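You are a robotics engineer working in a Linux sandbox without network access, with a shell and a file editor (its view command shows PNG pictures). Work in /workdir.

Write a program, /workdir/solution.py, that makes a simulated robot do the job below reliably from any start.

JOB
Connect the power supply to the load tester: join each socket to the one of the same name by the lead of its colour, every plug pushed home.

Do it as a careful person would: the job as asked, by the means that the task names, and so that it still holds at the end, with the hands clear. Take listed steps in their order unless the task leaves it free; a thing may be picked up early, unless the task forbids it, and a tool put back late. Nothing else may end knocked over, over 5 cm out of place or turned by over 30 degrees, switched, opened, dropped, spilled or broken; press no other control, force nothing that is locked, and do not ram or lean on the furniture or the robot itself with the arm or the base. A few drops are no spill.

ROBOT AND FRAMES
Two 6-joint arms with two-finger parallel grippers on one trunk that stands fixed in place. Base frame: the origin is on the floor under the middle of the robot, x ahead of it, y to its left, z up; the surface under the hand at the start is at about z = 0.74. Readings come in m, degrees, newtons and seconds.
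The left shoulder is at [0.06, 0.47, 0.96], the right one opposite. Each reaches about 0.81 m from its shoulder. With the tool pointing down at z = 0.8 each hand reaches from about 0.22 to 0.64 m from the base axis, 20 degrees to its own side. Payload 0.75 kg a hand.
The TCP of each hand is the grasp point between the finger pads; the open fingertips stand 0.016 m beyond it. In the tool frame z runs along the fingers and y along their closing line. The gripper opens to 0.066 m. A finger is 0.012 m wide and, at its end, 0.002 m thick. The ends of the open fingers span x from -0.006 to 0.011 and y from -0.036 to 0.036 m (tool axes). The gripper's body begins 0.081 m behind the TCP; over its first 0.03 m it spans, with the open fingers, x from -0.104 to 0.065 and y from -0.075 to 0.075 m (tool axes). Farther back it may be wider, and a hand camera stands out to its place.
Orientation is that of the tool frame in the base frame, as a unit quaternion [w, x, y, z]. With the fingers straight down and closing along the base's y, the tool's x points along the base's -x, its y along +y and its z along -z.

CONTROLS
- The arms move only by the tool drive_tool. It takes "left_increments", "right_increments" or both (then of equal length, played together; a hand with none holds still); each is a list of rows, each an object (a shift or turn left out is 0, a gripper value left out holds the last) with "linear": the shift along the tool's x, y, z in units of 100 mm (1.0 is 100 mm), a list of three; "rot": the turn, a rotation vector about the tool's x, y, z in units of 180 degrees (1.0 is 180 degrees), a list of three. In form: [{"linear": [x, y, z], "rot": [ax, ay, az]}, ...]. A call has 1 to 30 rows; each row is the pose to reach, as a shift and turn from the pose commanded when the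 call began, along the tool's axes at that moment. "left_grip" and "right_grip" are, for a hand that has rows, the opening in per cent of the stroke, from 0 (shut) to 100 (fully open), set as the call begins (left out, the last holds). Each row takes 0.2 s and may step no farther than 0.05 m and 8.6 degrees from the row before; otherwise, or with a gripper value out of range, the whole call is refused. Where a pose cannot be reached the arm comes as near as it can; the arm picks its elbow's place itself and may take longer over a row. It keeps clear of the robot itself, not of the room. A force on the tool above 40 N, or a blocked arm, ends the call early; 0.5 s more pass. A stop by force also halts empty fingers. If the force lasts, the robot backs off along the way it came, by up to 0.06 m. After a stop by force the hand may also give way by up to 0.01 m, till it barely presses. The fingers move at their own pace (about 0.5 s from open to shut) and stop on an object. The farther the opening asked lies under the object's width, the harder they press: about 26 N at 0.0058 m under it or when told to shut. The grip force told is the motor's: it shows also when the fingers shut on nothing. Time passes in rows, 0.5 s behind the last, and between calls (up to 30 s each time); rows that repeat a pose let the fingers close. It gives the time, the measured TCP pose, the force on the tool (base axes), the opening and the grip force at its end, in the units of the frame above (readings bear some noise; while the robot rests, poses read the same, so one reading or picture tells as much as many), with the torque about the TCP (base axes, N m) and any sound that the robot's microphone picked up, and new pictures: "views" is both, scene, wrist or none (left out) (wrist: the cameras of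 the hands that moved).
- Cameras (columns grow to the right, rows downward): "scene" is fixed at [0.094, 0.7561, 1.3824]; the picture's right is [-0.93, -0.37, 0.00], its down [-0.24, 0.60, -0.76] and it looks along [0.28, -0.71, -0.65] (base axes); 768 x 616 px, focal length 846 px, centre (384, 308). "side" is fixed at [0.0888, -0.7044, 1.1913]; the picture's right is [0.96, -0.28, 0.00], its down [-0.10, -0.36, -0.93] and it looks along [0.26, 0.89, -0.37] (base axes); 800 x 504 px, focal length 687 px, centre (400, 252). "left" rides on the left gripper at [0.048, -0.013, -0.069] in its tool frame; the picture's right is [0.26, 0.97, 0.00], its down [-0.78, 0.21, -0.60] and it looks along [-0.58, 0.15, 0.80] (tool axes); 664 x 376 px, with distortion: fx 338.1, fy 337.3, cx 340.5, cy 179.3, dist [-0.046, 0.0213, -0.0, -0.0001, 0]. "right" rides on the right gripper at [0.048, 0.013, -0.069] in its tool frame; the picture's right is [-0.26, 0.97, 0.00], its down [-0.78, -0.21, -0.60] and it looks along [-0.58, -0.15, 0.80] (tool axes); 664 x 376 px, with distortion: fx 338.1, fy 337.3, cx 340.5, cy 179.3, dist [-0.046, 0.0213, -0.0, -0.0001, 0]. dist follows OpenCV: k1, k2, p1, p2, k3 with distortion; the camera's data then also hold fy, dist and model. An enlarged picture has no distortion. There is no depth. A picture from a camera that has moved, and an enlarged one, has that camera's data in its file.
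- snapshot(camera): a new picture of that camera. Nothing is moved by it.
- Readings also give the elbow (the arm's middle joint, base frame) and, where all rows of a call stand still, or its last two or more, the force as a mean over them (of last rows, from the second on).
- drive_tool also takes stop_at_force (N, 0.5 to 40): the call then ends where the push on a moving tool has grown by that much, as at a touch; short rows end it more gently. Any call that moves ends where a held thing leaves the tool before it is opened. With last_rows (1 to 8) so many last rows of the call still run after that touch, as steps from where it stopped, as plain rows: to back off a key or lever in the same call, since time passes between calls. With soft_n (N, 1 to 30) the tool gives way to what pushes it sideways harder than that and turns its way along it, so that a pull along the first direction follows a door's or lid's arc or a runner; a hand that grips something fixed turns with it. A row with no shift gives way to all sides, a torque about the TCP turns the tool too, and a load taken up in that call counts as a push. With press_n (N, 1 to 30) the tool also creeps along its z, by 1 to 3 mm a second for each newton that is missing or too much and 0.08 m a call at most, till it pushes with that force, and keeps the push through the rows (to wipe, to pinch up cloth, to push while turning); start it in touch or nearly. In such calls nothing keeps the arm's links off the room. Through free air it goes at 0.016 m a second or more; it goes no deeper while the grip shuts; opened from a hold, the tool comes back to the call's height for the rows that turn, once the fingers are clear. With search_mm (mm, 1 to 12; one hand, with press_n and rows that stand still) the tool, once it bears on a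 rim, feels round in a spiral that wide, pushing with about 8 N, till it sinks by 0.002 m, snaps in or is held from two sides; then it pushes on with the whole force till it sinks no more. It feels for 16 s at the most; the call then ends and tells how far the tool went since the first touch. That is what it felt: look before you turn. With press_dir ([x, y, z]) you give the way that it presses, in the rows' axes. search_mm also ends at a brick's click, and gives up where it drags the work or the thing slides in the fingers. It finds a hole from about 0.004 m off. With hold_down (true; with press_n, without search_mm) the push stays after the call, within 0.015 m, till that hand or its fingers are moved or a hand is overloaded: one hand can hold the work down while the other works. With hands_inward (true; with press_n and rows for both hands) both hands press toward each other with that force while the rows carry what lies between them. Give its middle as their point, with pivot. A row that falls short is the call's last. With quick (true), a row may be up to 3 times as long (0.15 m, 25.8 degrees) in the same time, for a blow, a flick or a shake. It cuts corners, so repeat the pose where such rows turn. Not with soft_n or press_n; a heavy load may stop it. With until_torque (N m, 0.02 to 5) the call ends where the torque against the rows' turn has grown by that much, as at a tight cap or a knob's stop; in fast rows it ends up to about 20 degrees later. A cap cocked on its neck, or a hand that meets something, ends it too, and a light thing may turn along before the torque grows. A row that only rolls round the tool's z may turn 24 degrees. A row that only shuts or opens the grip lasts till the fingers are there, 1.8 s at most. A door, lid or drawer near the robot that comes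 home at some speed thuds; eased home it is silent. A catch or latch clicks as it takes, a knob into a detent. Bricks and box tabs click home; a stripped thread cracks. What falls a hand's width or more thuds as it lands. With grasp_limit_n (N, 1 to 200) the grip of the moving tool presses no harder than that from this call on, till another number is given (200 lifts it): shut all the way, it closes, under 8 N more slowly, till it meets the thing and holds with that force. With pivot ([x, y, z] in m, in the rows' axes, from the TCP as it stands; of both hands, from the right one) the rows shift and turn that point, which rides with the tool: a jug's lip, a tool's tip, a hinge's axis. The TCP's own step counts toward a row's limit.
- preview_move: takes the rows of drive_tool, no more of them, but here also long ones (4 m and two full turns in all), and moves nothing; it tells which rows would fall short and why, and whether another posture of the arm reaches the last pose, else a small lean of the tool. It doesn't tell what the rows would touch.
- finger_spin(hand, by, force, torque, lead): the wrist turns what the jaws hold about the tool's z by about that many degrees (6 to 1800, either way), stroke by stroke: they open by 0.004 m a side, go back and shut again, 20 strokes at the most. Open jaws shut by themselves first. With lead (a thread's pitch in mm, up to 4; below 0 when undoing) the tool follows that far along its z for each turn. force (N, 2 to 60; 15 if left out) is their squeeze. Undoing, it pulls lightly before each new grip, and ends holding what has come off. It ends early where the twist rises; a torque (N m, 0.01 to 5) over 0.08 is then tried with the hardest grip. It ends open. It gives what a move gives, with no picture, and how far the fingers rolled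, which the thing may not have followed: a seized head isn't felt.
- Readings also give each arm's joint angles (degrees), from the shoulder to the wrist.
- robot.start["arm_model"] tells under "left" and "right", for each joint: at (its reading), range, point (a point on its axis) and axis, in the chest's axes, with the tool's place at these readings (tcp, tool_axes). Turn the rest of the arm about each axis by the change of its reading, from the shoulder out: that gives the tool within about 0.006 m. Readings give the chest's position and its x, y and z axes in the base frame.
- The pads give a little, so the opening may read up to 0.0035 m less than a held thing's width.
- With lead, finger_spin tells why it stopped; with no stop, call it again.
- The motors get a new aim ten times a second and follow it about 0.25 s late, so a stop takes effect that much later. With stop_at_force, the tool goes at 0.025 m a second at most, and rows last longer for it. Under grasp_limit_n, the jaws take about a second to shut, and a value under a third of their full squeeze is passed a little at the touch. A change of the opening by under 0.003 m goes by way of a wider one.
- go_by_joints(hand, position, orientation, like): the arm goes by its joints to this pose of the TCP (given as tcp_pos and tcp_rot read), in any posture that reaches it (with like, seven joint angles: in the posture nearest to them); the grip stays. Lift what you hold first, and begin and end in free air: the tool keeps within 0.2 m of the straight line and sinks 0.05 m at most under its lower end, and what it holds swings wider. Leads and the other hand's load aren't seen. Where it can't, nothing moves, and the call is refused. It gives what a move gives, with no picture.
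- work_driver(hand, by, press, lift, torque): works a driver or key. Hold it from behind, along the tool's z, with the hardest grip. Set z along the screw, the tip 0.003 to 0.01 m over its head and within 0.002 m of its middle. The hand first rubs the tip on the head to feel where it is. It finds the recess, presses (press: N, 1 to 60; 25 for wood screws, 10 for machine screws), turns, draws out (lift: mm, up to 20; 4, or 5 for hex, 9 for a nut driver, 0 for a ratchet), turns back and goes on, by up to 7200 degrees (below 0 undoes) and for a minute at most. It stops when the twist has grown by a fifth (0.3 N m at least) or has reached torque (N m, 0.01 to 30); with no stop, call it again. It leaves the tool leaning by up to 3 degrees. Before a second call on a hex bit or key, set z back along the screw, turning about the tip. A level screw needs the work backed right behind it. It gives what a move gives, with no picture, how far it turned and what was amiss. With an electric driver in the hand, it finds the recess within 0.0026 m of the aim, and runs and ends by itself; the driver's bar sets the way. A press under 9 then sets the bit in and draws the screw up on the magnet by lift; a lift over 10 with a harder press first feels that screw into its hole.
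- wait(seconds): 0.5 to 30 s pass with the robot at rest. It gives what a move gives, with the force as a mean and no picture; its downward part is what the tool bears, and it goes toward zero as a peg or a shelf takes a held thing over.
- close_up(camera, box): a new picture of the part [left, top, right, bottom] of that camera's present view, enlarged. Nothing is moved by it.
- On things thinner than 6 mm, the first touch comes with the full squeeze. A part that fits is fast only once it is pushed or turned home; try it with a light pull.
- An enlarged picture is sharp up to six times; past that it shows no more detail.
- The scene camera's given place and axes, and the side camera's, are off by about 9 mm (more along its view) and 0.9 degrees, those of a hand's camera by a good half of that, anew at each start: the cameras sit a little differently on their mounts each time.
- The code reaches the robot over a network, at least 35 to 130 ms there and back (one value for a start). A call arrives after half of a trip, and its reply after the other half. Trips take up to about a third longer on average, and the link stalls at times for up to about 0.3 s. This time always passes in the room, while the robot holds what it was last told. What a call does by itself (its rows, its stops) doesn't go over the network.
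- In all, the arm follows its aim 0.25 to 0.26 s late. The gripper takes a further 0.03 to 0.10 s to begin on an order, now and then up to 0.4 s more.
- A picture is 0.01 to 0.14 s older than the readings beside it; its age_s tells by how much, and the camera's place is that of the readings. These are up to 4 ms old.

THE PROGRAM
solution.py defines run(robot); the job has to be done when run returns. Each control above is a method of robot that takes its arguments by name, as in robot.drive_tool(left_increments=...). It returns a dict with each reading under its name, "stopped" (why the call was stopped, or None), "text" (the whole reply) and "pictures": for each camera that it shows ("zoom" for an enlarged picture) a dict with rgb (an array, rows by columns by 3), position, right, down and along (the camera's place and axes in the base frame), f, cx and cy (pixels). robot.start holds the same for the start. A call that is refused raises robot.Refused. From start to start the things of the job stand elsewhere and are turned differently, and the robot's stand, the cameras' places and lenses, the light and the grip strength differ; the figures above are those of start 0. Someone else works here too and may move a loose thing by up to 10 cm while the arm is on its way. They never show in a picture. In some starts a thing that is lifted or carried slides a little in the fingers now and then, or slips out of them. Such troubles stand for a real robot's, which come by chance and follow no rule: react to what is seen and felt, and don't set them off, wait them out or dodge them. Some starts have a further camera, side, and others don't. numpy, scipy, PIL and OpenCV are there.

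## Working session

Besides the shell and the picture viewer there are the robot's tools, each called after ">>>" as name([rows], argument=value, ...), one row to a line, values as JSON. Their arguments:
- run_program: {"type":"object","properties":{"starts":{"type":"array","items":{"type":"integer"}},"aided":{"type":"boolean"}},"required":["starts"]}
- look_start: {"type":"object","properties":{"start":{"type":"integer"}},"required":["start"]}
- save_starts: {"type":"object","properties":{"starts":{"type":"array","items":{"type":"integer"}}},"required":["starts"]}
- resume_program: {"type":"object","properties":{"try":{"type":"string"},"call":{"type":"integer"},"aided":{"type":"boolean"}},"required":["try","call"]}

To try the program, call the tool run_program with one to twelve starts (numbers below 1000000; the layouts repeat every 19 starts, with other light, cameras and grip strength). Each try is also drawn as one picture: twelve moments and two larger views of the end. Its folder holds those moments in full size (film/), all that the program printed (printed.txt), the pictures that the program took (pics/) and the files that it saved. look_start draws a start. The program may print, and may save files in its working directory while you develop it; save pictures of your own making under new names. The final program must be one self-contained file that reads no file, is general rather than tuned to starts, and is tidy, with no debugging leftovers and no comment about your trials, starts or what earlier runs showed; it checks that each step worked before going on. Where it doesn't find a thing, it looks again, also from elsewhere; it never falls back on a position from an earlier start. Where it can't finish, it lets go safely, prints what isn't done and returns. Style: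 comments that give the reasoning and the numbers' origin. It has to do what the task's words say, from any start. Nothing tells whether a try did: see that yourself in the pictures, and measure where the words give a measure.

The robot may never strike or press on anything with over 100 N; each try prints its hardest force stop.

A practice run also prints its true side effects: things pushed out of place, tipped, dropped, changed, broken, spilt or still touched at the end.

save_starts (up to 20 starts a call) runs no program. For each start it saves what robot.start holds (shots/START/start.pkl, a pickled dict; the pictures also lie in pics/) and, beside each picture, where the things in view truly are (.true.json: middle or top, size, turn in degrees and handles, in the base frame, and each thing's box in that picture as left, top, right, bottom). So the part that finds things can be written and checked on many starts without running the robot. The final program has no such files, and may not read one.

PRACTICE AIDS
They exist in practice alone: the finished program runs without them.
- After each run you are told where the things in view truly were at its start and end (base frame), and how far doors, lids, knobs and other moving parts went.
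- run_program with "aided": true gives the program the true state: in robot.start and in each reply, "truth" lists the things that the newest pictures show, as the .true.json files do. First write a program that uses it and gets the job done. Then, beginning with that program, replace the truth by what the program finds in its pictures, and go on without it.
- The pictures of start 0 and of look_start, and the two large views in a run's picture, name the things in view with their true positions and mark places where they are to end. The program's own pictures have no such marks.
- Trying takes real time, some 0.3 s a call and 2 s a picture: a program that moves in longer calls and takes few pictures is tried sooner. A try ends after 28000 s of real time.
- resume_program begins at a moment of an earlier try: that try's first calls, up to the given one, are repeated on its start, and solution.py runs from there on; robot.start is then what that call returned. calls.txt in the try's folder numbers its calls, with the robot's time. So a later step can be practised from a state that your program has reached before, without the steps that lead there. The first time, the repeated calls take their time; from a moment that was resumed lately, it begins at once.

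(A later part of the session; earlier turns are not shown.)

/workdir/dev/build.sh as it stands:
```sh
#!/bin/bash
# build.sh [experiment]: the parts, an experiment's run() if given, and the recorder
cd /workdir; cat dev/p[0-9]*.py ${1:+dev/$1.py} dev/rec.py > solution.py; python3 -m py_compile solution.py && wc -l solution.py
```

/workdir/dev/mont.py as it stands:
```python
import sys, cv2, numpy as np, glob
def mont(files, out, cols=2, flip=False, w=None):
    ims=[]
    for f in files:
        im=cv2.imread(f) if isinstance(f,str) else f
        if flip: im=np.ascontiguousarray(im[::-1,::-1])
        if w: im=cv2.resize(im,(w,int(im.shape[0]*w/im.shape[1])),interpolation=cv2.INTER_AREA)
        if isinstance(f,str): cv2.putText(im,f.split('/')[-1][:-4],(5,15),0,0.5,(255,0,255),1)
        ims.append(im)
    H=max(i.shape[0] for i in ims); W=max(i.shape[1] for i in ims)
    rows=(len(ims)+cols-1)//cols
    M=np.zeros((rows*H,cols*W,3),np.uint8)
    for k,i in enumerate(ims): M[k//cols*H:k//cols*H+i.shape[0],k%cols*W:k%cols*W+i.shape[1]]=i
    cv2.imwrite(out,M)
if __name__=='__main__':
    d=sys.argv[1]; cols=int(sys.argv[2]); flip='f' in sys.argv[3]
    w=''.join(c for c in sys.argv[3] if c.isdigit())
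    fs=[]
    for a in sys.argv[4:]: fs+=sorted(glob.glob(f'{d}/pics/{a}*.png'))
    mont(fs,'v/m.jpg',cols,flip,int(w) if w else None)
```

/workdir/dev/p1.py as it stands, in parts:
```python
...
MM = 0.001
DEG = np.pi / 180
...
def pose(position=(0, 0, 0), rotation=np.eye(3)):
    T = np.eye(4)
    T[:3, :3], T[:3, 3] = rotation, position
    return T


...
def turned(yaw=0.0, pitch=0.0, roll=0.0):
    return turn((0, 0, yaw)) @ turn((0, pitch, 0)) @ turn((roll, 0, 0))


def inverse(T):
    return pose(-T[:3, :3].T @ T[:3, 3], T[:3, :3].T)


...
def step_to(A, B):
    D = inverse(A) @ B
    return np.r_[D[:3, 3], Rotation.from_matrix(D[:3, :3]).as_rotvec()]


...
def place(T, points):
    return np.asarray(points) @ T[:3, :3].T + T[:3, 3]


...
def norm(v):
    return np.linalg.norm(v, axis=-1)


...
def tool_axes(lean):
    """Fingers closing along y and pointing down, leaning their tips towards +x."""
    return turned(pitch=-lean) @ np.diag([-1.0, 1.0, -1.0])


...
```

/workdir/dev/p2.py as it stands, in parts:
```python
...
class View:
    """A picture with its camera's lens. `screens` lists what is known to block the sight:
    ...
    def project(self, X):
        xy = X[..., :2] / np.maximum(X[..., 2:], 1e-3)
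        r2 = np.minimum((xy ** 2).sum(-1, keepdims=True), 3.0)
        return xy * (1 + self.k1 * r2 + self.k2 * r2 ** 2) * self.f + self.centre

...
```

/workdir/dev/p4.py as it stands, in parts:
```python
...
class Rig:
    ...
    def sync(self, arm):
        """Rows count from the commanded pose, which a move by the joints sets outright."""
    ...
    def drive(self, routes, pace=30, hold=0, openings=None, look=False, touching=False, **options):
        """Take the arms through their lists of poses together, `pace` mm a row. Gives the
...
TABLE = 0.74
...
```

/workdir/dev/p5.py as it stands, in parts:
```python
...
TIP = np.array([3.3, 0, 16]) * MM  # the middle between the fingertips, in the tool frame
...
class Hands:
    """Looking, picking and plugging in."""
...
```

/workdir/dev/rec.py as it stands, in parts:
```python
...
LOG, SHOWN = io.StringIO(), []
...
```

```bash
cd /workdir; for d in runs/011*; do echo $d; grep -E "^(red|blue|green|orange)$|^real" $d/log.txt; for h in left right; do grep -E "^(TRY|GOT|held|panel) $h" $d/log.txt | python3 -c "
import sys,re
L=sys.stdin.read().split('\n'); 
for i,l in enumerate(L):
    if l.startswith('TRY'):
        f=lambda s:[float(x) for x in re.findall(r'-?\d+\.?\d*',s)]
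        a=f(l); g=f(L[i+1]); p=f(L[i+3].split('rel')[1]); print('$h'[0],a[:2],'pre',a[2:5],'got',g[:3],'F',g[6],'vis',p[:3],p[4],'lean',L[i+2].split()[-1])
"; done; grep -E "PUSH|heard" $d/log.txt | cut -c1-100; done
```

```text
runs/011_start0
red
real 437s, in calls 409s, calls 99
l [0.0, 0.0] pre [-1.92, -1.83, 0.63] got [-0.15, -1.47, -0.07] F -11.5 vis [-1.13, -1.52, 1.58] -1.6 lean 22.4
l [0.0, 0.0] pre [-1.66, -1.48, 0.84] got [0.08, -1.69, 0.53] F -11.3 vis [-0.91, -1.58, 1.68] -0.95 lean 20.8
l [1.2, 0.0] pre [-1.68, 1.01, 0.06] got [1.34, -0.75, 0.25] F -6.1 vis [0.59, -1.02, 2.09] -2.36 lean 18.1
l [-1.2, 0.0] pre [-1.4, -1.23, 0.45] got [-0.06, -1.75, -0.11] F -11.9 vis [-0.93, -2.07, 1.51] -1.52 lean 16.3
l [0.0, 1.2] pre [-1.93, -0.66, 0.09] got [0.31, -1.18, 0.49] F -10.1 vis [-1.08, -2.04, 1.85] -1.77 lean 13.6
l [0.0, -1.2] pre [-2.22, -0.57, -1.26] got [-1.15, -1.84, -2.98] F -7.4 vis [-0.98, -1.49, -3.02] 0.43 lean 13.3
l [2.2, 0.0] pre [-0.85, 0.93, 1.29] got [1.84, -0.29, 1.06] F -7.5 vis [1.13, -0.12, 1.71] -0.66 lean 12.7
l [-2.2, 0.0] pre [-1.96, -2.44, -0.22] got [-0.51, -3.03, -0.7] F -11.1 vis [-0.87, -3.04, -0.2] 0.56 lean 12.8
l [0.0, 2.2] pre [-1.78, -0.24, 2.07] got [0.19, -1.24, 1.65] F -8.9 vis [-0.46, -0.91, 1.79] 0.71 lean 13.1
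l [0.0, -2.2] pre [-1.51, -0.93, -1.87] got [-0.71, -2.32, -4.45] F -8.3 vis [-1.17, -2.14, -4.21] 0.5 lean 13.2
l [1.5, 1.5] pre [-1.38, 0.02, 1.59] got [1.43, -0.11, 1.61] F -8.7 vis [0.75, 0.15, 2.04] -0.04 lean 13.1
l [-1.5, -1.5] pre [-1.99, -0.52, -3.0] got [-0.65, -2.27, -4.36] F -8.0 vis [-1.08, -2.43, -3.99] 0.49 lean 13.2
l [0.0, 0.0] pre [-1.46, -0.07, 0.77] got [0.57, -0.77, 0.37] F -8.7 vis [-0.34, -0.77, 1.68] -1.4 lean 11.5
r [0.0, 0.0] pre [-2.05, 0.51, 0.29] got [0.03, 1.11, 0.35] F -9.0 vis [-0.37, 1.33, 1.66] -1.36 lean 21.3
r [0.0, 0.0] pre [-1.65, 0.28, -0.91] got [-1.25, 1.48, -2.63] F -7.0 vis [-1.56, 1.66, -2.71] 0.61 lean 21.3
r [1.2, 0.0] pre [-1.48, 1.49, 0.92] got [-0.5, 1.52, -0.28] F -11.1 vis [-0.73, 1.64, 1.44] -2.66 lean 18.3
r [-1.2, 0.0] pre [-1.34, 0.76, 0.67] got [0.64, 0.39, 0.48] F -7.4 vis [-0.06, 0.66, 1.64] -1.98 lean 15.9
r [0.0, 1.2] pre [-2.07, -1.15, 0.26] got [0.34, 0.59, 0.68] F -8.9 vis [-0.19, 0.89, 2.19] -1.5 lean 14.0
r [0.0, -1.2] pre [-1.34, 0.52, -0.78] got [-1.16, 1.84, -2.52] F -8.4 vis [-1.43, 2.04, -2.24] 0.59 lean 13.9
r [2.2, 0.0] pre [-1.3, 0.73, 0.09] got [-0.96, 1.66, -0.08] F -13.2 vis [-1.37, 1.79, 0.42] 0.91 lean 13.8
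r [-2.2, 0.0] pre [-2.8, -1.46, 0.35] got [-0.2, -0.88, 0.07] F -9.0 vis [-0.83, -0.99, 0.35] 0.66 lean 13.8
r [0.0, 2.2] pre [-1.29, 0.24, 1.84] got [0.62, 0.94, 1.76] F -8.5 vis [0.41, 0.92, 1.83] 0.33 lean 13.6
r [0.0, -2.2] pre [-1.97, 1.35, -2.22] got [-0.98, 1.36, -3.85] F -6.8 vis [-1.2, 1.6, -3.66] 0.75 lean 13.6
r [1.5, 1.5] pre [-1.43, 1.75, 1.86] got [-0.42, 1.65, 0.44] F -10.7 vis [-0.89, 1.87, 0.53] 0.73 lean 13.6
r [-1.5, -1.5] pre [-0.96, -0.24, -1.85] got [-0.8, -0.12, -3.33] F -8.5 vis [-1.35, 0.16, -3.01] 0.89 lean 13.6
r [0.0, 0.0] pre [-2.61, 0.0, -1.03] got [-0.93, 1.84, -1.45] F -8.1 vis [-1.3, 2.1, -1.4] 0.54 lean 13.5
runs/011_start1
blue
real 464s, in calls 434s, calls 102
l [0.0, 0.0] pre [-1.54, 0.48, -0.11] got [2.15, 0.33, -0.32] F -8.1 vis [1.82, 0.21, 0.85] -0.57 lean 22.4
l [0.0, 0.0] pre [-2.99, 0.98, -0.17] got [2.52, 0.3, 0.76] F -11.1 vis [2.46, -0.18, 1.44] 0.1 lean 22.2
l [1.2, 0.0] pre [-1.28, 0.27, 0.19] got [2.28, 0.24, -0.05] F -8.5 vis [1.91, -0.22, 1.16] -0.77 lean 21.1
l [-1.2, 0.0] pre [-0.67, 0.16, 0.0] got [2.07, 0.11, 0.1] F -8.2 vis [2.03, 0.08, 1.53] -1.34 lean 19.4
l [0.0, 1.2] pre [-1.15, 0.47, 1.08] got [2.59, 0.18, 0.83] F -10.6 vis [2.42, -0.02, 1.55] 0.51 lean 19.4
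l [0.0, -1.2] pre [-1.99, 0.76, -1.41] got [-0.81, -1.37, -3.26] F -10.1 vis [-0.96, -1.06, -2.82] 0.69 lean 19.3
l [2.2, 0.0] pre [-1.6, 0.5, 0.63] got [1.34, 0.26, 0.78] F -8.7 vis [0.93, 0.06, 1.47] 0.18 lean 19.3
l [-2.2, 0.0] pre [-1.18, -1.7, -0.51] got [-0.72, -3.44, -2.42] F -10.8 vis [-0.86, -3.26, -2.09] 0.56 lean 19.1
l [0.0, 2.2] pre [-1.55, 0.15, 1.92] got [1.68, -0.16, 1.57] F -7.4 vis [1.33, -0.11, 1.38] 1.72 lean 20.5
l [0.0, -2.2] pre [-1.8, -1.14, -2.27] got [-0.93, -1.78, -4.21] F -11.1 vis [-1.25, -1.78, -3.99] 0.78 lean 20.4
l [1.5, 1.5] pre [-1.66, 0.25, 1.21] got [1.19, 0.25, 1.14] F -7.2 vis [1.1, 0.36, 1.52] 0.18 lean 20.4
l [-1.5, -1.5] pre [-1.5, -1.18, -1.84] got [-0.93, -1.71, -3.21] F -11.2 vis [-1.05, -1.86, -2.73] 0.93 lean 20.3
l [0.0, 0.0] pre [-1.67, 0.03, 0.41] got [2.29, -0.21, 0.43] F -9.9 vis [2.3, -0.15, 1.52] -0.53 lean 19.5
r [0.0, 0.0] pre [-0.69, 0.17, 0.46] got [2.84, 0.38, 0.3] F -8.9 vis [2.37, 0.02, 1.19] -0.49 lean 23.2
r [0.0, 0.0] pre [-1.12, 0.09, 0.71] got [1.62, 0.28, 0.71] F -8.9 vis [1.44, 0.1, 1.37] -0.19 lean 23.1
r [1.2, 0.0] pre [-2.24, 1.46, 0.04] got [-0.43, 3.54, -0.97] F -10.1 vis [-0.88, 3.39, -0.35] 0.38 lean 23.1
r [-1.2, 0.0] pre [-1.05, 0.57, -1.02] got [1.99, 0.26, 0.01] F -9.9 vis [1.21, 0.41, 1.5] -1.21 lean 21.7
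r [0.0, 1.2] pre [-1.72, 0.8, 1.18] got [1.79, 0.54, 0.79] F -9.8 vis [1.73, 0.48, 1.27] 0.24 lean 21.6
r [0.0, -1.2] pre [-1.22, 0.14, -2.05] got [-0.53, 0.56, -2.67] F -7.5 vis [-1.0, 0.54, -2.69] 0.6 lean 21.5
r [2.2, 0.0] pre [-1.64, 1.71, -0.14] got [-0.43, 2.2, -2.46] F -10.2 vis [-0.89, 2.23, -1.99] 0.84 lean 21.5
r [-2.2, 0.0] pre [-2.87, -2.12, -0.43] got [1.71, 0.15, 0.43] F -9.0 vis [0.93, 0.24, 1.57] -1.24 lean 20.2
r [0.0, 2.2] pre [-1.0, 1.49, 2.65] got [1.95, 0.31, 1.11] F -7.1 vis [1.42, 0.42, 1.36] 0.95 lean 20.5
r [0.0, -2.2] pre [-1.03, 0.07, -2.12] got [-0.57, 1.94, -3.95] F -9.2 vis [-0.87, 2.19, -3.44] 0.56 lean 20.4
r [1.5, 1.5] pre [-2.28, 1.84, 0.6] got [0.11, 1.88, -0.23] F -11.1 vis [-0.1, 1.87, 0.02] 0.47 lean 20.3
r [-1.5, -1.5] pre [-1.6, -1.62, -2.17] got [-0.54, 1.55, -4.25] F -9.0 vis [-0.84, 1.24, -3.69] 0.75 lean 20.3
r [0.0, 0.0] pre [-1.65, -0.58, 0.3] got [2.51, 0.25, 0.4] F -10.0 vis [1.8, 0.35, 1.53] -0.29 lean 19.8
#95 t=160.5 drive_tool [1.5s] heard: snap
PUSH left 4 [ 7.15 -0.05  0.74 -0.1   0.11  0.08] [-11.4   4.2   6.4]
PUSH right 4 [ 6.1   0.62  0.83 -0.39  0.16 -0.12] [-12.8  -7.4   6. ]
#98 t=163.7 drive_tool [1.7s] heard: snap
PUSH right 7 [ 7.63  0.39  0.7  -0.44  0.04  0.11] [-14.8  -7.    7.2]
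runs/011_start6
orange
real 322s, in calls 294s, calls 119
l [0.0, 0.0] pre [-2.5, 0.41, -0.26] got [9.54, 4.92, 1.04] F -2.8 vis [9.8, 4.81, 1.62] -0.52 lean 23.8
l [0.0, 0.0] pre [-1.14, -0.55, 0.26] got [10.76, 3.9, 1.56] F -2.9 vis [11.17, 3.34, 2.21] -0.36 lean 24.2
l [1.2, 0.0] pre [-1.45, 1.4, 0.1] got [9.95, 5.03, 1.25] F -1.7 vis [10.27, 4.83, 1.81] -0.3 lean 23.9
l [-1.2, 0.0] pre [-1.12, -1.35, -0.3] got [10.35, 3.33, 2.29] F -2.5 vis [10.72, 3.22, 2.8] -0.25 lean 24.3
l [0.0, 1.2] pre [-1.3, -0.27, 1.77] got [9.95, 5.32, 2.66] F -2.8 vis [10.52, 5.17, 3.2] -0.35 lean 24.3
l [0.0, -1.2] pre [-2.89, 1.56, -1.63] got [8.77, 4.16, -0.52] F -2.6 vis [8.94, 4.11, 0.16] -0.2 lean 23.2
l [2.2, 0.0] pre [-1.7, 1.65, 0.26] got [8.25, 6.47, 0.96] F -1.4 vis [8.72, 6.07, 1.3] -0.38 lean 23.6
l [-2.2, 0.0] pre [-1.4, -2.86, 0.85] got [9.91, 2.38, 1.19] F -3.0 vis [10.98, 2.38, 1.44] -0.28 lean 24.0
l [0.0, 2.2] pre [-2.43, 1.13, 2.43] got [9.65, 4.26, 3.55] F -2.6 vis [9.9, 4.32, 4.02] -0.34 lean 24.4
l [0.0, -2.2] pre [-0.5, -1.03, -1.2] got [8.46, 6.57, -1.01] F -2.2 vis [9.0, 6.61, -0.71] -0.15 lean 24.4
l [1.5, 1.5] pre [-1.33, 2.21, 1.53] got [9.84, 6.64, 3.13] F -1.7 vis [10.22, 6.39, 3.59] -0.24 lean 24.5
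l [-1.5, -1.5] pre [-1.25, -2.28, -1.23] got [9.18, 3.78, -0.61] F -1.3 vis [9.59, 3.6, 0.02] -0.23 lean 23.2
l [0.0, 0.0] pre [-1.06, 0.72, -0.52] got [9.43, 5.18, 0.08] F -2.3 vis [9.85, 4.85, 0.31] -0.1 lean 23.5
r [0.0, 0.0] pre [-1.6, 0.44, -0.33] got [10.22, -5.69, 1.73] F -1.9 vis [10.53, -5.44, 2.01] -0.27 lean 25.2
r [0.0, 0.0] pre [-0.94, -0.43, 0.61] got [12.18, -6.15, 1.51] F -2.3 vis [12.55, -6.01, 1.65] -0.26 lean 25.4
r [1.2, 0.0] pre [-2.05, 1.53, -0.91] got [10.92, -5.57, 1.53] F -1.1 vis [11.28, -5.17, 1.81] -0.3 lean 25.0
r [-1.2, 0.0] pre [-1.82, -1.07, -0.63] got [12.46, -7.49, 1.42] F -2.3 vis [12.35, -7.53, 1.19] -0.13 lean 25.3
r [0.0, 1.2] pre [-1.52, 0.66, 1.59] got [12.12, -6.81, 2.71] F -1.3 vis [12.41, -6.82, 2.82] -0.24 lean 25.6
r [0.0, -1.2] pre [-1.46, 1.74, -1.05] got [10.76, -7.09, -0.42] F -1.4 vis [11.04, -6.87, -0.37] -0.27 lean 24.5
r [2.2, 0.0] pre [-2.35, 2.95, 0.25] got [11.39, -5.07, 0.69] F -1.8 vis [11.96, -4.94, 0.85] -0.04 lean 25.1
r [-2.2, 0.0] pre [-2.49, -3.26, -0.18] got [11.47, -8.85, 2.16] F -1.5 vis [11.84, -8.87, 2.33] -0.25 lean 25.4
r [0.0, 2.2] pre [-0.42, 0.63, 2.69] got [11.4, -6.35, 3.74] F -2.0 vis [11.71, -6.05, 3.87] -0.02 lean 25.7
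r [0.0, -2.2] pre [-2.07, 0.34, -1.99] got [12.13, -6.72, -0.85] F -2.4 vis [12.31, -6.54, -0.69] -0.05 lean 24.8
r [1.5, 1.5] pre [-1.61, 2.11, 1.15] got [10.3, -5.34, 2.56] F -0.4 vis [10.42, -5.36, 2.38] -0.0 lean 25.2
r [-1.5, -1.5] pre [-2.15, -2.26, -2.04] got [11.64, -7.19, -0.85] F -2.0 vis [11.76, -7.11, -0.83] -0.02 lean 24.7
r [0.0, 0.0] pre [-2.01, -0.07, -0.4] got [9.98, -6.47, 1.18] F -1.9 vis [10.28, -6.65, 1.07] -0.13 lean 24.9
PUSH left 4 [14.36  3.57  1.84  0.04 -0.34  0.47] [-6.9  4.5  4.2]
PUSH left 7 [14.39  3.37  1.11 -0.13 -0.33  0.19] [-4.9  0.1  6.1]
PUSH left 10 [14.43  3.33  1.06 -0.13 -0.44  0.18] [-6.1 -2.1  4.7]
PUSH left 13 [14.4   3.34  0.91  0.06 -0.33 -0.12] [-10.9   1.7   0.1]
PUSH left 16 [14.53  3.43  0.92  0.15 -0.33  0.02] [-12.7  -0.1   2.6]
PUSH left 19 [14.53  3.46  0.93  0.12 -0.33  0.13] [-11.2  -4.2  -4.8]
PUSH left 22 [14.5   3.34  0.91  0.06 -0.33 -0.12] [-11.1  -5.2  -6.8]
PUSH left 25 [14.5   3.4   0.91 -0.16 -0.33  0.3 ] [-13.5  -7.7  -8.5]
PUSH left 28 [14.64  3.26  0.87  0.   -0.44  0.1 ] [-16.9  -6.   -6.2]
PUSH right 4 [18.4  -5.98  1.66 -0.16 -0.39 -0.64] [-3.2 -3.6  1.1]
PUSH right 7 [ 22.98 -13.1    2.07  -0.26  -0.62  -1.27] [ 2.   4.5 -1.9]
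PUSH right 10 [ 23.21 -13.03   2.29  -0.36  -0.63  -0.82] [-7.2 -3.8  1.3]
PUSH right 13 [ 23.18 -13.12   2.27  -0.42  -0.62  -1.07] [-11.2  -4.1   2.1]
PUSH right 16 [ 23.28 -13.02   2.34  -0.26  -0.73  -1.27] [-14.4  -4.6   2.3]
PUSH right 19 [ 23.38 -13.     2.34  -0.45  -0.73  -0.96] [-18.4  -3.8   3. ]
PUSH right 22 [ 23.47 -13.11   2.5   -0.51  -0.87  -1.21] [-19.5  -2.7   2.2]
PUSH right 25 [ 23.47 -13.1    2.5   -0.86  -0.87  -0.7 ] [-23.6  -4.    3.7]
PUSH right 28 [ 23.57 -12.99   2.5   -0.7   -0.87  -0.89] [-25.4  -2.9   7.9]
runs/011_start9
green
real 473s, in calls 446s, calls 109
l [0.0, 0.0] pre [-2.25, 0.91, -3.15] got [-1.57, -0.45, -2.29] F -12.7 vis [-1.81, -0.21, -1.73] 0.4 lean 25.6
l [0.0, 0.0] pre [-0.41, 0.1, 0.88] got [2.16, -0.13, 1.06] F -10.4 vis [2.12, -0.44, 1.49] -0.49 lean 25.3
l [1.2, 0.0] pre [-2.62, 1.23, -1.09] got [-1.95, -0.02, -1.96] F -11.2 vis [-1.95, -0.13, -1.6] 0.15 lean 25.4
l [-1.2, 0.0] pre [-2.03, -1.58, -0.08] got [-1.68, -1.78, -0.45] F -13.4 vis [-1.66, -1.45, -0.11] 0.61 lean 25.3
l [0.0, 1.2] pre [-2.39, 0.14, 1.39] got [1.0, -0.03, 1.5] F -9.2 vis [1.34, -0.27, 1.62] -0.23 lean 25.2
l [0.0, -1.2] pre [-2.45, -0.03, -1.39] got [-2.1, -1.72, -3.83] F -10.1 vis [-2.15, -1.88, -3.88] 0.51 lean 25.3
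l [2.2, 0.0] pre [-2.23, 2.28, 0.16] got [0.39, 0.37, 0.49] F -7.8 vis [0.2, 0.07, 2.05] -2.0 lean 23.4
l [-2.2, 0.0] pre [-2.16, -2.01, -0.26] got [-2.25, -3.75, -2.91] F -11.3 vis [-1.85, -3.98, -2.73] 0.67 lean 23.2
l [0.0, 2.2] pre [-1.64, -0.44, 2.25] got [1.17, -0.47, 2.06] F -9.2 vis [1.34, -0.26, 1.77] 0.83 lean 24.1
l [0.0, -2.2] pre [-2.17, 1.07, -3.14] got [-2.17, -1.23, -4.83] F -11.9 vis [-1.95, -1.11, -4.72] 0.22 lean 24.0
l [1.5, 1.5] pre [-2.66, 2.53, 0.7] got [0.28, -0.43, 0.86] F -7.9 vis [0.44, -0.55, 1.92] -1.44 lean 22.7
l [-1.5, -1.5] pre [-2.21, -0.08, -2.31] got [-1.85, -2.82, -4.3] F -10.8 vis [-2.53, -3.12, -3.85] 1.14 lean 23.0
l [0.0, 0.0] pre [-2.37, 0.16, -0.29] got [-1.11, -1.2, -0.11] F -13.2 vis [-0.92, -0.86, 0.09] 0.23 lean 22.3
r [0.0, 0.0] pre [-1.78, -0.55, 1.05] got [10.65, -5.79, 1.58] F -2.2 vis [12.31, -4.54, 0.83] -0.58 lean 23.8
r [0.0, 0.0] pre [-2.26, -1.0, -0.74] got [10.48, -4.62, 2.11] F -1.0 vis [11.83, -3.35, 1.27] -0.46 lean 23.8
r [1.2, 0.0] pre [-1.33, 1.09, 0.03] got [10.48, -3.05, 2.22] F -1.4 vis [11.92, -2.02, 1.29] -0.48 lean 23.8
r [-1.2, 0.0] pre [-0.99, 0.14, 0.02] got [9.58, -6.29, 1.43] F -2.0 vis [11.01, -5.22, 0.59] -0.34 lean 23.8
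r [0.0, 1.2] pre [-2.74, 0.24, 1.05] got [9.57, -6.55, 2.22] F -1.4 vis [11.25, -5.71, 1.59] -0.35 lean 23.8
r [0.0, -1.2] pre [-0.87, 1.24, -0.74] got [9.8, -5.68, 0.56] F -1.8 vis [11.27, -4.65, -0.73] -0.43 lean 23.8
r [2.2, 0.0] pre [-1.85, 2.6, 0.19] got [9.89, -3.12, 1.31] F -1.9 vis [11.41, -2.16, 0.55] -0.35 lean 23.8
r [-2.2, 0.0] pre [-0.74, -3.97, -0.7] got [9.36, -6.31, 1.18] F -1.6 vis [10.9, -4.93, 0.3] -0.46 lean 23.8
r [0.0, 2.2] pre [-2.0, -0.08, 1.37] got [9.5, -5.21, 3.75] F -1.3 vis [11.18, -4.32, 2.75] -0.35 lean 23.8
r [0.0, -2.2] pre [-1.03, 1.16, -2.17] got [9.57, -4.95, -1.11] F -1.9 vis [11.16, -3.82, -2.01] -0.45 lean 23.8
r [1.5, 1.5] pre [-1.19, 1.81, 1.68] got [10.01, -4.45, 2.44] F -2.2 vis [11.6, -3.48, 1.28] -0.32 lean 23.8
r [-1.5, -1.5] pre [-1.64, -1.71, -1.31] got [9.96, -7.15, 0.06] F -1.6 vis [11.37, -6.19, -0.95] -0.43 lean 23.8
r [0.0, 0.0] pre [-1.5, -2.06, -0.16] got [10.43, -4.76, 1.48] F -1.9 vis [11.82, -3.58, 0.54] -0.47 lean 23.8
PUSH right 4 [16.25 -5.05  2.07  0.28 -0.45 -0.66] [-0.9 -2.9  0. ]
PUSH right 7 [18.49 -6.32  2.54  0.07 -0.55 -0.83] [-4.4 -0.9  1.1]
PUSH right 10 [18.49 -6.37  2.44 -0.04 -0.55 -0.85] [-4.   1.3  3.7]
PUSH right 13 [18.62 -6.12  2.5   0.01 -0.67 -0.6 ] [-5.   2.1 -1.6]
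PUSH right 16 [18.62 -6.12  2.4   0.01 -0.67 -0.6 ] [-6.4  4.1 -0.6]
PUSH right 19 [18.62 -6.21  2.41  0.06 -0.69 -0.84] [-7.6  5.6 -6. ]
PUSH right 22 [18.65 -6.02  2.46 -0.18 -0.78 -0.29] [-10.    7.6  -7.1]
PUSH right 25 [18.75 -5.82  2.36 -0.09 -0.79 -0.16] [-13.7   5.9   0.1]
PUSH right 28 [18.77 -5.85  2.43  0.34 -0.93 -0.54] [-17.9   6.1  -3.2]
```

```bash
cd /workdir; grep -vE "^J|^(blue|red|yellow|green) \[" runs/011_start6/log.txt | sed -n '20,62p' | cut -c1-230; echo; grep -vE "^J|^(blue|red|yellow|orange) \[" runs/011_start9/log.txt | sed -n '26,56p' | cut -c1-200
```

```text
orange [0.25 0.17 0.75] 0.91 123 148 148
orange [ 0.23 -0.28  0.75] 0.88 126 145 147
orange [ 0.61 -0.44  0.75] -0.75 0 149 149
#13 t=32.0 drive_tool [3.5s] ['right', 'left']
orange
#14 t=37.7 drive_tool [4.2s]
#15 t=39.1 drive_tool [3.6s] ['right', 'left'] right hand out of reach, approached as far as the arm can: row 4 (row 4: the arm would meet the robot's body; short by 0.012 m and 0.0 degrees)
orange [0.25 0.16 0.75] 0.92 138 140 140
refit left [-0.6  1.3 -0.2  0.   0.  -1.6]
orange [ 0.23 -0.28  0.74] 0.93 135 140 140
refit right [ 0.3 -1.3 -3.1  0.9  0.8  0.7]
#16 t=40.3 drive_tool [2.8s] ['right', 'left'] right hand out of reach, approached as far as the arm can: row 1 (row 1: the arm would meet the robot's body; short by 0.018 m and 1.0 degrees)
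orange [0.25 0.16 0.75] 0.95 138 140 140
refit left [ 0.  -0.3  0.4  0.  -0.   0. ]
orange [ 0.23 -0.28  0.74] 0.93 136 140 140
refit right [ 0.   0.1 -0.  -0.  -0.  -0. ]
#17 t=42.2 drive_tool [1.9s] right hand out of reach, approached as far as the arm can: row 1 (row 1: the arm would meet the robot's body; short by 0.011 m and 1.0 degrees)
#18 t=44.0 drive_tool [1.4s] right hand out of reach, approached as far as the arm can: row 6 (row 6: the arm would meet the robot's body; short by 0.006 m and 0.0 degrees)
#19 t=44.8 drive_tool [1.3s] right hand out of reach, approached as far as the arm can: row 1 (row 1: the arm would meet the robot's body; short by 0.011 m and 0.0 degrees)
#20 t=45.6 drive_tool [1.0s] right hand out of reach, approached as far as the arm can: row 1 (row 1: the arm would meet the robot's body; short by 0.011 m and 1.0 degrees)
#21 t=46.4 drive_tool [0.9s] left hand out of reach, approached as far as the arm can: row 1 (row 1: the arm would meet the robot's body; short by 0.005 m and 0.0 degrees) right hand out of reach, approached as far as the arm can:
#22 t=47.2 drive_tool [0.8s] left hand out of reach, approached as far as the arm can: row 1 (row 1: the arm would meet the robot's body; short by 0.006 m and 0.0 degrees) right hand out of reach, approached as far as the arm can:
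#23 t=48.0 drive_tool [2.4s] ['right', 'left']
down left [-8.97  1.69 -9.52 -0.38 -0.78 -0.05] [250.32 166.06 757.37] [ 0.78 -0.41  3.71]
held left 138 139 [-1.59 -0.2  -0.01 -0.1  -0.2   0.12] tip in plug [ 4.17  1.97 10.4 ] lean 24.6
down right [ -5.73   0.63 -29.61   0.75  -1.4   -0.08] [ 226.95 -269.81  770.69] [-0.03  0.41  0.62]
held right 136 140 [ 0.11  0.22 -0.34 -0.28 -0.35 -0.33] tip in plug [-8.37  0.   27.86] lean 25.1
#24 t=49.7 drive_tool [4.0s] ['right', 'left']
shut left [-8.66  2.22 -9.1  -0.51 -0.47  0.16] [249.74 165.9  756.83] [ 0.56 -1.13  5.45]
held left 108 108 [ 0.3  -0.32  0.65 -0.36 -0.1   0.14] tip in plug [3.89 2.22 9.76] lean 24.5
shut right [ -6.3   -0.16 -29.12   0.84  -1.5   -0.02] [ 226.12 -270.53  770.49] [-0.34 -0.33  0.56]
held right 127 129 [-1.03  0.74  0.09 -0.16 -0.06 -0.04] tip in plug [-7.31 -0.82 27.78] lean 25.0
grip left 0.0 [ -4.4  -2.5 -11.8  -0.5   0.5  -0.1]
grip right 0.0 [  5.    0.8 -29.4   0.8   1.5   0.3]
#25 t=51.5 drive_tool [3.9s] ['right', 'left']
held left 0 103 [0. 0. 0. 0. 0. 0.] tip in plug [2.34 0.   9.84] lean 24.5
held right 0 127 [0. 0. 0. 0. 0. 0.] tip in plug [-7.67 -0.   27.25] lean 25.5
#26 t=56.2 drive_tool [5.1s]
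#27 t=57.0 drive_tool [3.1s] ['right', 'left']
held left 0 103 [ 0.  0.  0.  0. -0. -0.] tip in plug [2.34 0.   9.84] lean 24.5
panel left 110 120 [-1.41 -0.76  0.18  0.14 -0.07 -0.1 ] rel [-15.96   4.73  -0.46  -0.13  -0.11   0.71]
held right 0 127 [0. 0. 0. 0. 0. 0.] tip in plug [-7.67 -0.   27.25] lean 25.5
panel right 129 138 [-0.98 -0.6   0.18  0.09  0.07 -0.03] rel [-18.2   -3.17  -4.68  -0.82   0.01  -0.06]

#15 t=38.8 drive_tool [3.8s] ['right', 'left']
green [0.42 0.22 0.75] 0.81 59 89 89
refit left [ 2.6  3.2 -0.7 -0.7 -0.1 -4.5]
green [ 0.42 -0.22  0.75] 0.91 92 101 101
refit right [-2.7 -1.  -0.2 -2.5 -0.3 -1.6]
#16 t=40.6 drive_tool [3.6s] ['right', 'left']
green [0.42 0.22 0.75] 0.88 64 90 89
refit left [-1.6 -0.3  0.3  0.3  0.1  0.1]
green [ 0.42 -0.22  0.75] 0.86 63 98 97
refit right [-0.4 -0.   0.3 -0.4 -0.1 -0.3]
#17 t=42.0 drive_tool [1.1s]
#18 t=42.9 drive_tool [0.9s]
#19 t=44.3 drive_tool [1.8s]
#20 t=45.3 drive_tool [1.1s]
#21 t=46.3 drive_tool [0.8s]
#22 t=47.0 drive_tool [2.4s] ['right', 'left']
down left [ 0.07 -1.25 -5.74  0.61  0.15 -1.63] [423.92 211.42 750.61] [-7.65  3.85 17.57]
held left 58 88 [ 2.29 -0.67 -1.35  0.2  -1.03 -0.69] tip in plug [-6.63 -0.9   4.68] lean 22.9
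down right [-0.07  0.89 -0.04 -0.15  0.13  0.29] [ 424.91 -221.85  744.34] [-1.81 -1.81  1.11]
held right 49 90 [-0.08  0.   -0.31  0.25 -0.14  0.33] tip in plug [-1.91  0.95 -1.63] lean 23.7
#23 t=48.5 drive_tool [4.3s] ['right', 'left']
shut left [ 0.07 -1.25 -5.74  0.61  0.15 -1.63] [423.92 211.42 750.61] [-7.79  4.05 17.82]
held left 35 49 [ 0.55  0.11 -0.21 -0.1   0.89  0.46] tip in plug [-7.27 -0.96  4.77] lean 23.7
shut right [ 0.2   1.1   0.05 -0.23  0.21  0.31] [ 425.14 -221.62  744.14] [-1.07 -0.91  0.78]
held right 32 55 [ 1.12  0.57 -0.61 -0.07 -1.16 -0.84] tip in plug [-3.05  0.34 -0.96] lean 22.6
grip left 0.012 [ 2.5  1.5 -5.2  1.2 -0.1 -1.2]
grip right 0.0118 [ 0.2 -1.2  0.1 -0.3 -0.2  0.2]
#24 t=50.3 drive_tool [6.0s] ['right', 'left']
held left 53 60 [-0.21 -0.12  0.52 -0.23  1.46 -0.27] tip in plug [-4.33  0.09  2.54] lean 25.3
held right 0 28 [0. 0. 0. 0. 0. 0.] tip in plug [-2.22  0.   -2.14] lean 23.8
#25 t=51.2 drive_tool [2.8s] stopped: stopped in row 1 (right hand): the held thing left the tool; the commanded pose is now the measured one stopped in row 1 (right hand): the held thing left the too
```

```bash
cd /workdir; cat > dev/e11.py <<'E'


def run(robot):
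    H = Hands(robot); rig = H.rig
    for a in H.arms: rig.sync(a)
    rig.drive({a: [pose((0.33, y, 0.88), turned(yaw * DEG) @ tool_axes(0))] for a, y, yaw in zip(H.arms, (0.25, -0.2), (90, 0))})
    for cam in ('side', 'scene'):
        v = View(robot.snapshot(camera=cam)['pictures'][cam])
        for a in H.arms:
            c = v.project(place(inverse(v.read) @ a.read, (0, 0, -0.06))); r = 0.15 * v.f[0] / norm(v.read[:3, 3] - a.read[:3, 3])
            try: robot.close_up(camera=cam, box=[int(x) for x in np.clip(np.r_[c - r, c + r], 0, np.r_[v.size, v.size])])
            except robot.Refused: pass
    out = []
    first = True
    for a, side in zip(H.arms, (1, -1)):
        for y, yaw, lean, roll, z in [(y, 90, 24, 0, 4) for y in (-0.1, 0.0, 0.1, 0.17, 0.25, 0.35, 0.42)] + \
                [(0.2, 90, l, 0, 4) for l in (-20, 0, 8, 15, 24, 33)] + [(0.2, 90, l, r, 4) for l in (0, 15) for r in (10, 20, 30)] + \
                [(0.2, w, 15, 0, 4) for w in (0, 30, 60, 75, 105, 120)] + [(0.2, 90, 24, 0, z) for z in (15, 25, 35, 50, 70)] + [(0.2, 90, 15, 0, z) for z in (15, 25, 35)]:
            xs = np.arange(0.31, 0.162, -0.005)
            R = turned(side * yaw * DEG, 0, side * roll * DEG) @ tool_axes(lean * DEG)
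            steps = [step_to(a.command, pose(np.array([x, side * y, TABLE + z * MM]) - R @ TIP, R)) for x in xs]
            r = robot.preview_move(**{a.hand + '_increments': [{'linear': (s[:3] * 10).tolist(), 'rot': (s[3:] / np.pi).tolist()} for s in steps]})
            if first: print('TEXT', r['text'][:1500], list(r), file=LOG); first = False
            print('P', a.hand, y, yaw, lean, roll, z, r['text'].replace('\n', ' ')[:330], file=LOG)
E
bash dev/build.sh e11
```

```text
1096 solution.py
```

>>> run_program(starts=[5], aided=true)

```text
start 5: the program ran to its end; ended at 15 s after 75 calls; force stops 0; side effects: none; picture: runs/012_start5/film.png
truly, at the start (base frame, m): orange test lead middle [0.229, 0.083, 0.744]; orange block plug middle [0.232, 0.304, 0.746], turned -1.0 degrees; orange block plug middle [0.226, -0.138, 0.746], turned 179.0 degrees; blue test lead middle [0.3, 0.12, 0.744]; blue block plug middle [0.318, 0.34, 0.746], turned -4.0 degrees; blue block plug middle [0.275, -0.1, 0.746], turned 171.0 degrees; red test lead middle [0.309, -0.015, 0.744]; red block plug middle [0.333, 0.205, 0.746], turned -7.0 degrees; red block plug middle [0.278, -0.233, 0.746], turned 169.0 degrees; yellow test lead middle [0.379, 0.109, 0.744]; yellow block plug middle [0.406, 0.328, 0.746], turned -7.0 degrees; yellow block plug middle [0.352, -0.111, 0.746], turned 173.0 degrees; green test lead middle [0.425, 0.031, 0.744]; green block plug middle [0.436, 0.252, 0.746], turned -3.0 degrees; green block plug middle [0.413, -0.189, 0.746], turned 177.0 degrees
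truly, at the end (base frame, m): orange test lead middle [0.229, 0.083, 0.744]; orange block plug middle [0.232, 0.304, 0.746], turned -1.0 degrees; orange block plug middle [0.226, -0.138, 0.746], turned 179.0 degrees; blue test lead middle [0.3, 0.12, 0.744]; blue block plug middle [0.318, 0.34, 0.746], turned -4.0 degrees; blue block plug middle [0.275, -0.1, 0.746], turned 171.0 degrees; red test lead middle [0.309, -0.015, 0.744]; red block plug middle [0.333, 0.205, 0.746], turned -7.0 degrees; red block plug middle [0.278, -0.233, 0.746], turned 169.0 degrees; yellow test lead middle [0.379, 0.109, 0.744]; yellow block plug middle [0.406, 0.328, 0.746], turned -7.0 degrees; yellow block plug middle [0.352, -0.111, 0.746], turned 173.0 degrees; green test lead middle [0.425, 0.031, 0.744]; green block plug middle [0.436, 0.252, 0.746], turned -3.0 degrees; green block plug middle [0.413, -0.189, 0.746], turned 177.0 degrees; one key cap middle [0.5, 0.488, 0.754], turned -90.0 degrees
```

```bash
cd /workdir; grep -A6 "^TEXT" runs/012_start5/log.txt | cut -c1-900; grep "^P left" runs/012_start5/log.txt | head -4; ls runs/012_start5/pics | grep zoom; python3 dev/mont.py runs/012_start5 4 500 '*zoom'
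```

```text
TEXT left hand would fall short: row 1, 2, 3, 4, 5, 6, 7, 8, 9, 10, 11, 12, 13, 14, 15, 16, 17, 18, 19, 20, 21, 22, 23, 24, 25, 26, 27, 28, 29, 30 (row 1: joint 2 at its end (1 is at the shoulder); short by 0.098 m and 6.0 degrees; no clear posture reaches the last pose from here) ['stopped', 'text', 'left hand would fall short', 'truth', 'pictures']
P left -0.1 90 24 0 4 left hand would fall short: row 1, 2, 3, 4, 5, 6, 7, 8, 9, 10, 11, 12, 13, 14, 15, 16, 17, 18, 19, 20, 21, 22, 23, 24, 25, 26, 27, 28, 29, 30 (row 1: joint 2 at its end (1 is at the shoulder); short by 0.098 m and 6.0 degrees; no clear posture reaches the last pose from here)
#11 t=None preview_move [0.7s] left hand would fall short: row 1, 2, 3, 4, 5, 6, 13, 14, 15, 16, 17, 18, 19, 20, 21, 22, 23, 24, 25, 26, 27, 28, 29, 30 (row 1: joint 2 at its end (1 is at the shoulder); short by 0.013 m and 1.0 degrees; no clear posture reaches the last pose from here)
P left 0.0 90 24 0 4 left hand would fall short: row 1, 2, 3, 4, 5, 6, 13, 14, 15, 16, 17, 18, 19, 20, 21, 22, 23, 24, 25, 26, 27, 28, 29, 30 (row 1: joint 2 at its end (1 is at the shoulder); short by 0.013 m and 1.0 degrees; no clear posture reaches the last pose from here)
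#12 t=None preview_move [0.6s] left hand would fall short: row 13, 14, 15, 16, 17, 18, 19, 20, 21, 22, 23, 24, 25, 26, 27, 28, 29, 30 (row 13: the arm would meet the robot's body; short by 0.003 m and 0.0 degrees; no clear posture reaches the last pose from here)
P left 0.1 90 24 0 4 left hand would fall short: row 13, 14, 15, 16, 17, 18, 19, 20, 21, 22, 23, 24, 25, 26, 27, 28, 29, 30 (row 13: the arm would meet the robot's body; short by 0.003 m and 0.0 degrees; no clear posture reaches the last pose from here)
#13 t=None preview_move [0.6s] left hand would fall short: row 13, 14, 15, 16, 17, 18, 19, 20, 21, 22, 23, 24, 25, 26, 27, 28, 29, 30 (row 13: the arm would meet the robot's body; short by 0.003 m and 0.0 degrees; no clear posture reaches the last pose from here)
P left -0.1 90 24 0 4 left hand would fall short: row 1, 2, 3, 4, 5, 6, 7, 8, 9, 10, 11, 12, 13, 14, 15, 16, 17, 18, 19, 20, 21, 22, 23, 24, 25, 26, 27, 28, 29, 30 (row 1: joint 2 at its end (1 is at the shoulder); short by 0.098 m and 6.0 degrees; no clear posture reaches the last pose from here)
P left 0.0 90 24 0 4 left hand would fall short: row 1, 2, 3, 4, 5, 6, 13, 14, 15, 16, 17, 18, 19, 20, 21, 22, 23, 24, 25, 26, 27, 28, 29, 30 (row 1: joint 2 at its end (1 is at the shoulder); short by 0.013 m and 1.0 degrees; no clear posture reaches the last pose from here)
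P left 0.1 90 24 0 4 left hand would fall short: row 13, 14, 15, 16, 17, 18, 19, 20, 21, 22, 23, 24, 25, 26, 27, 28, 29, 30 (row 13: the arm would meet the robot's body; short by 0.003 m and 0.0 degrees; no clear posture reaches the last pose from here)
P left 0.17 90 24 0 4 left hand would fall short: row 13, 14, 15, 16, 17, 18, 19, 20, 21, 22, 23, 24, 25, 26, 27, 28, 29, 30 (row 13: the arm would meet the robot's body; short by 0.003 m and 0.0 degrees; no clear posture reaches the last pose from here)
006_zoom.json
006_zoom.png
007_zoom.json
007_zoom.png
009_zoom.json
009_zoom.png
010_zoom.json
010_zoom.png
```

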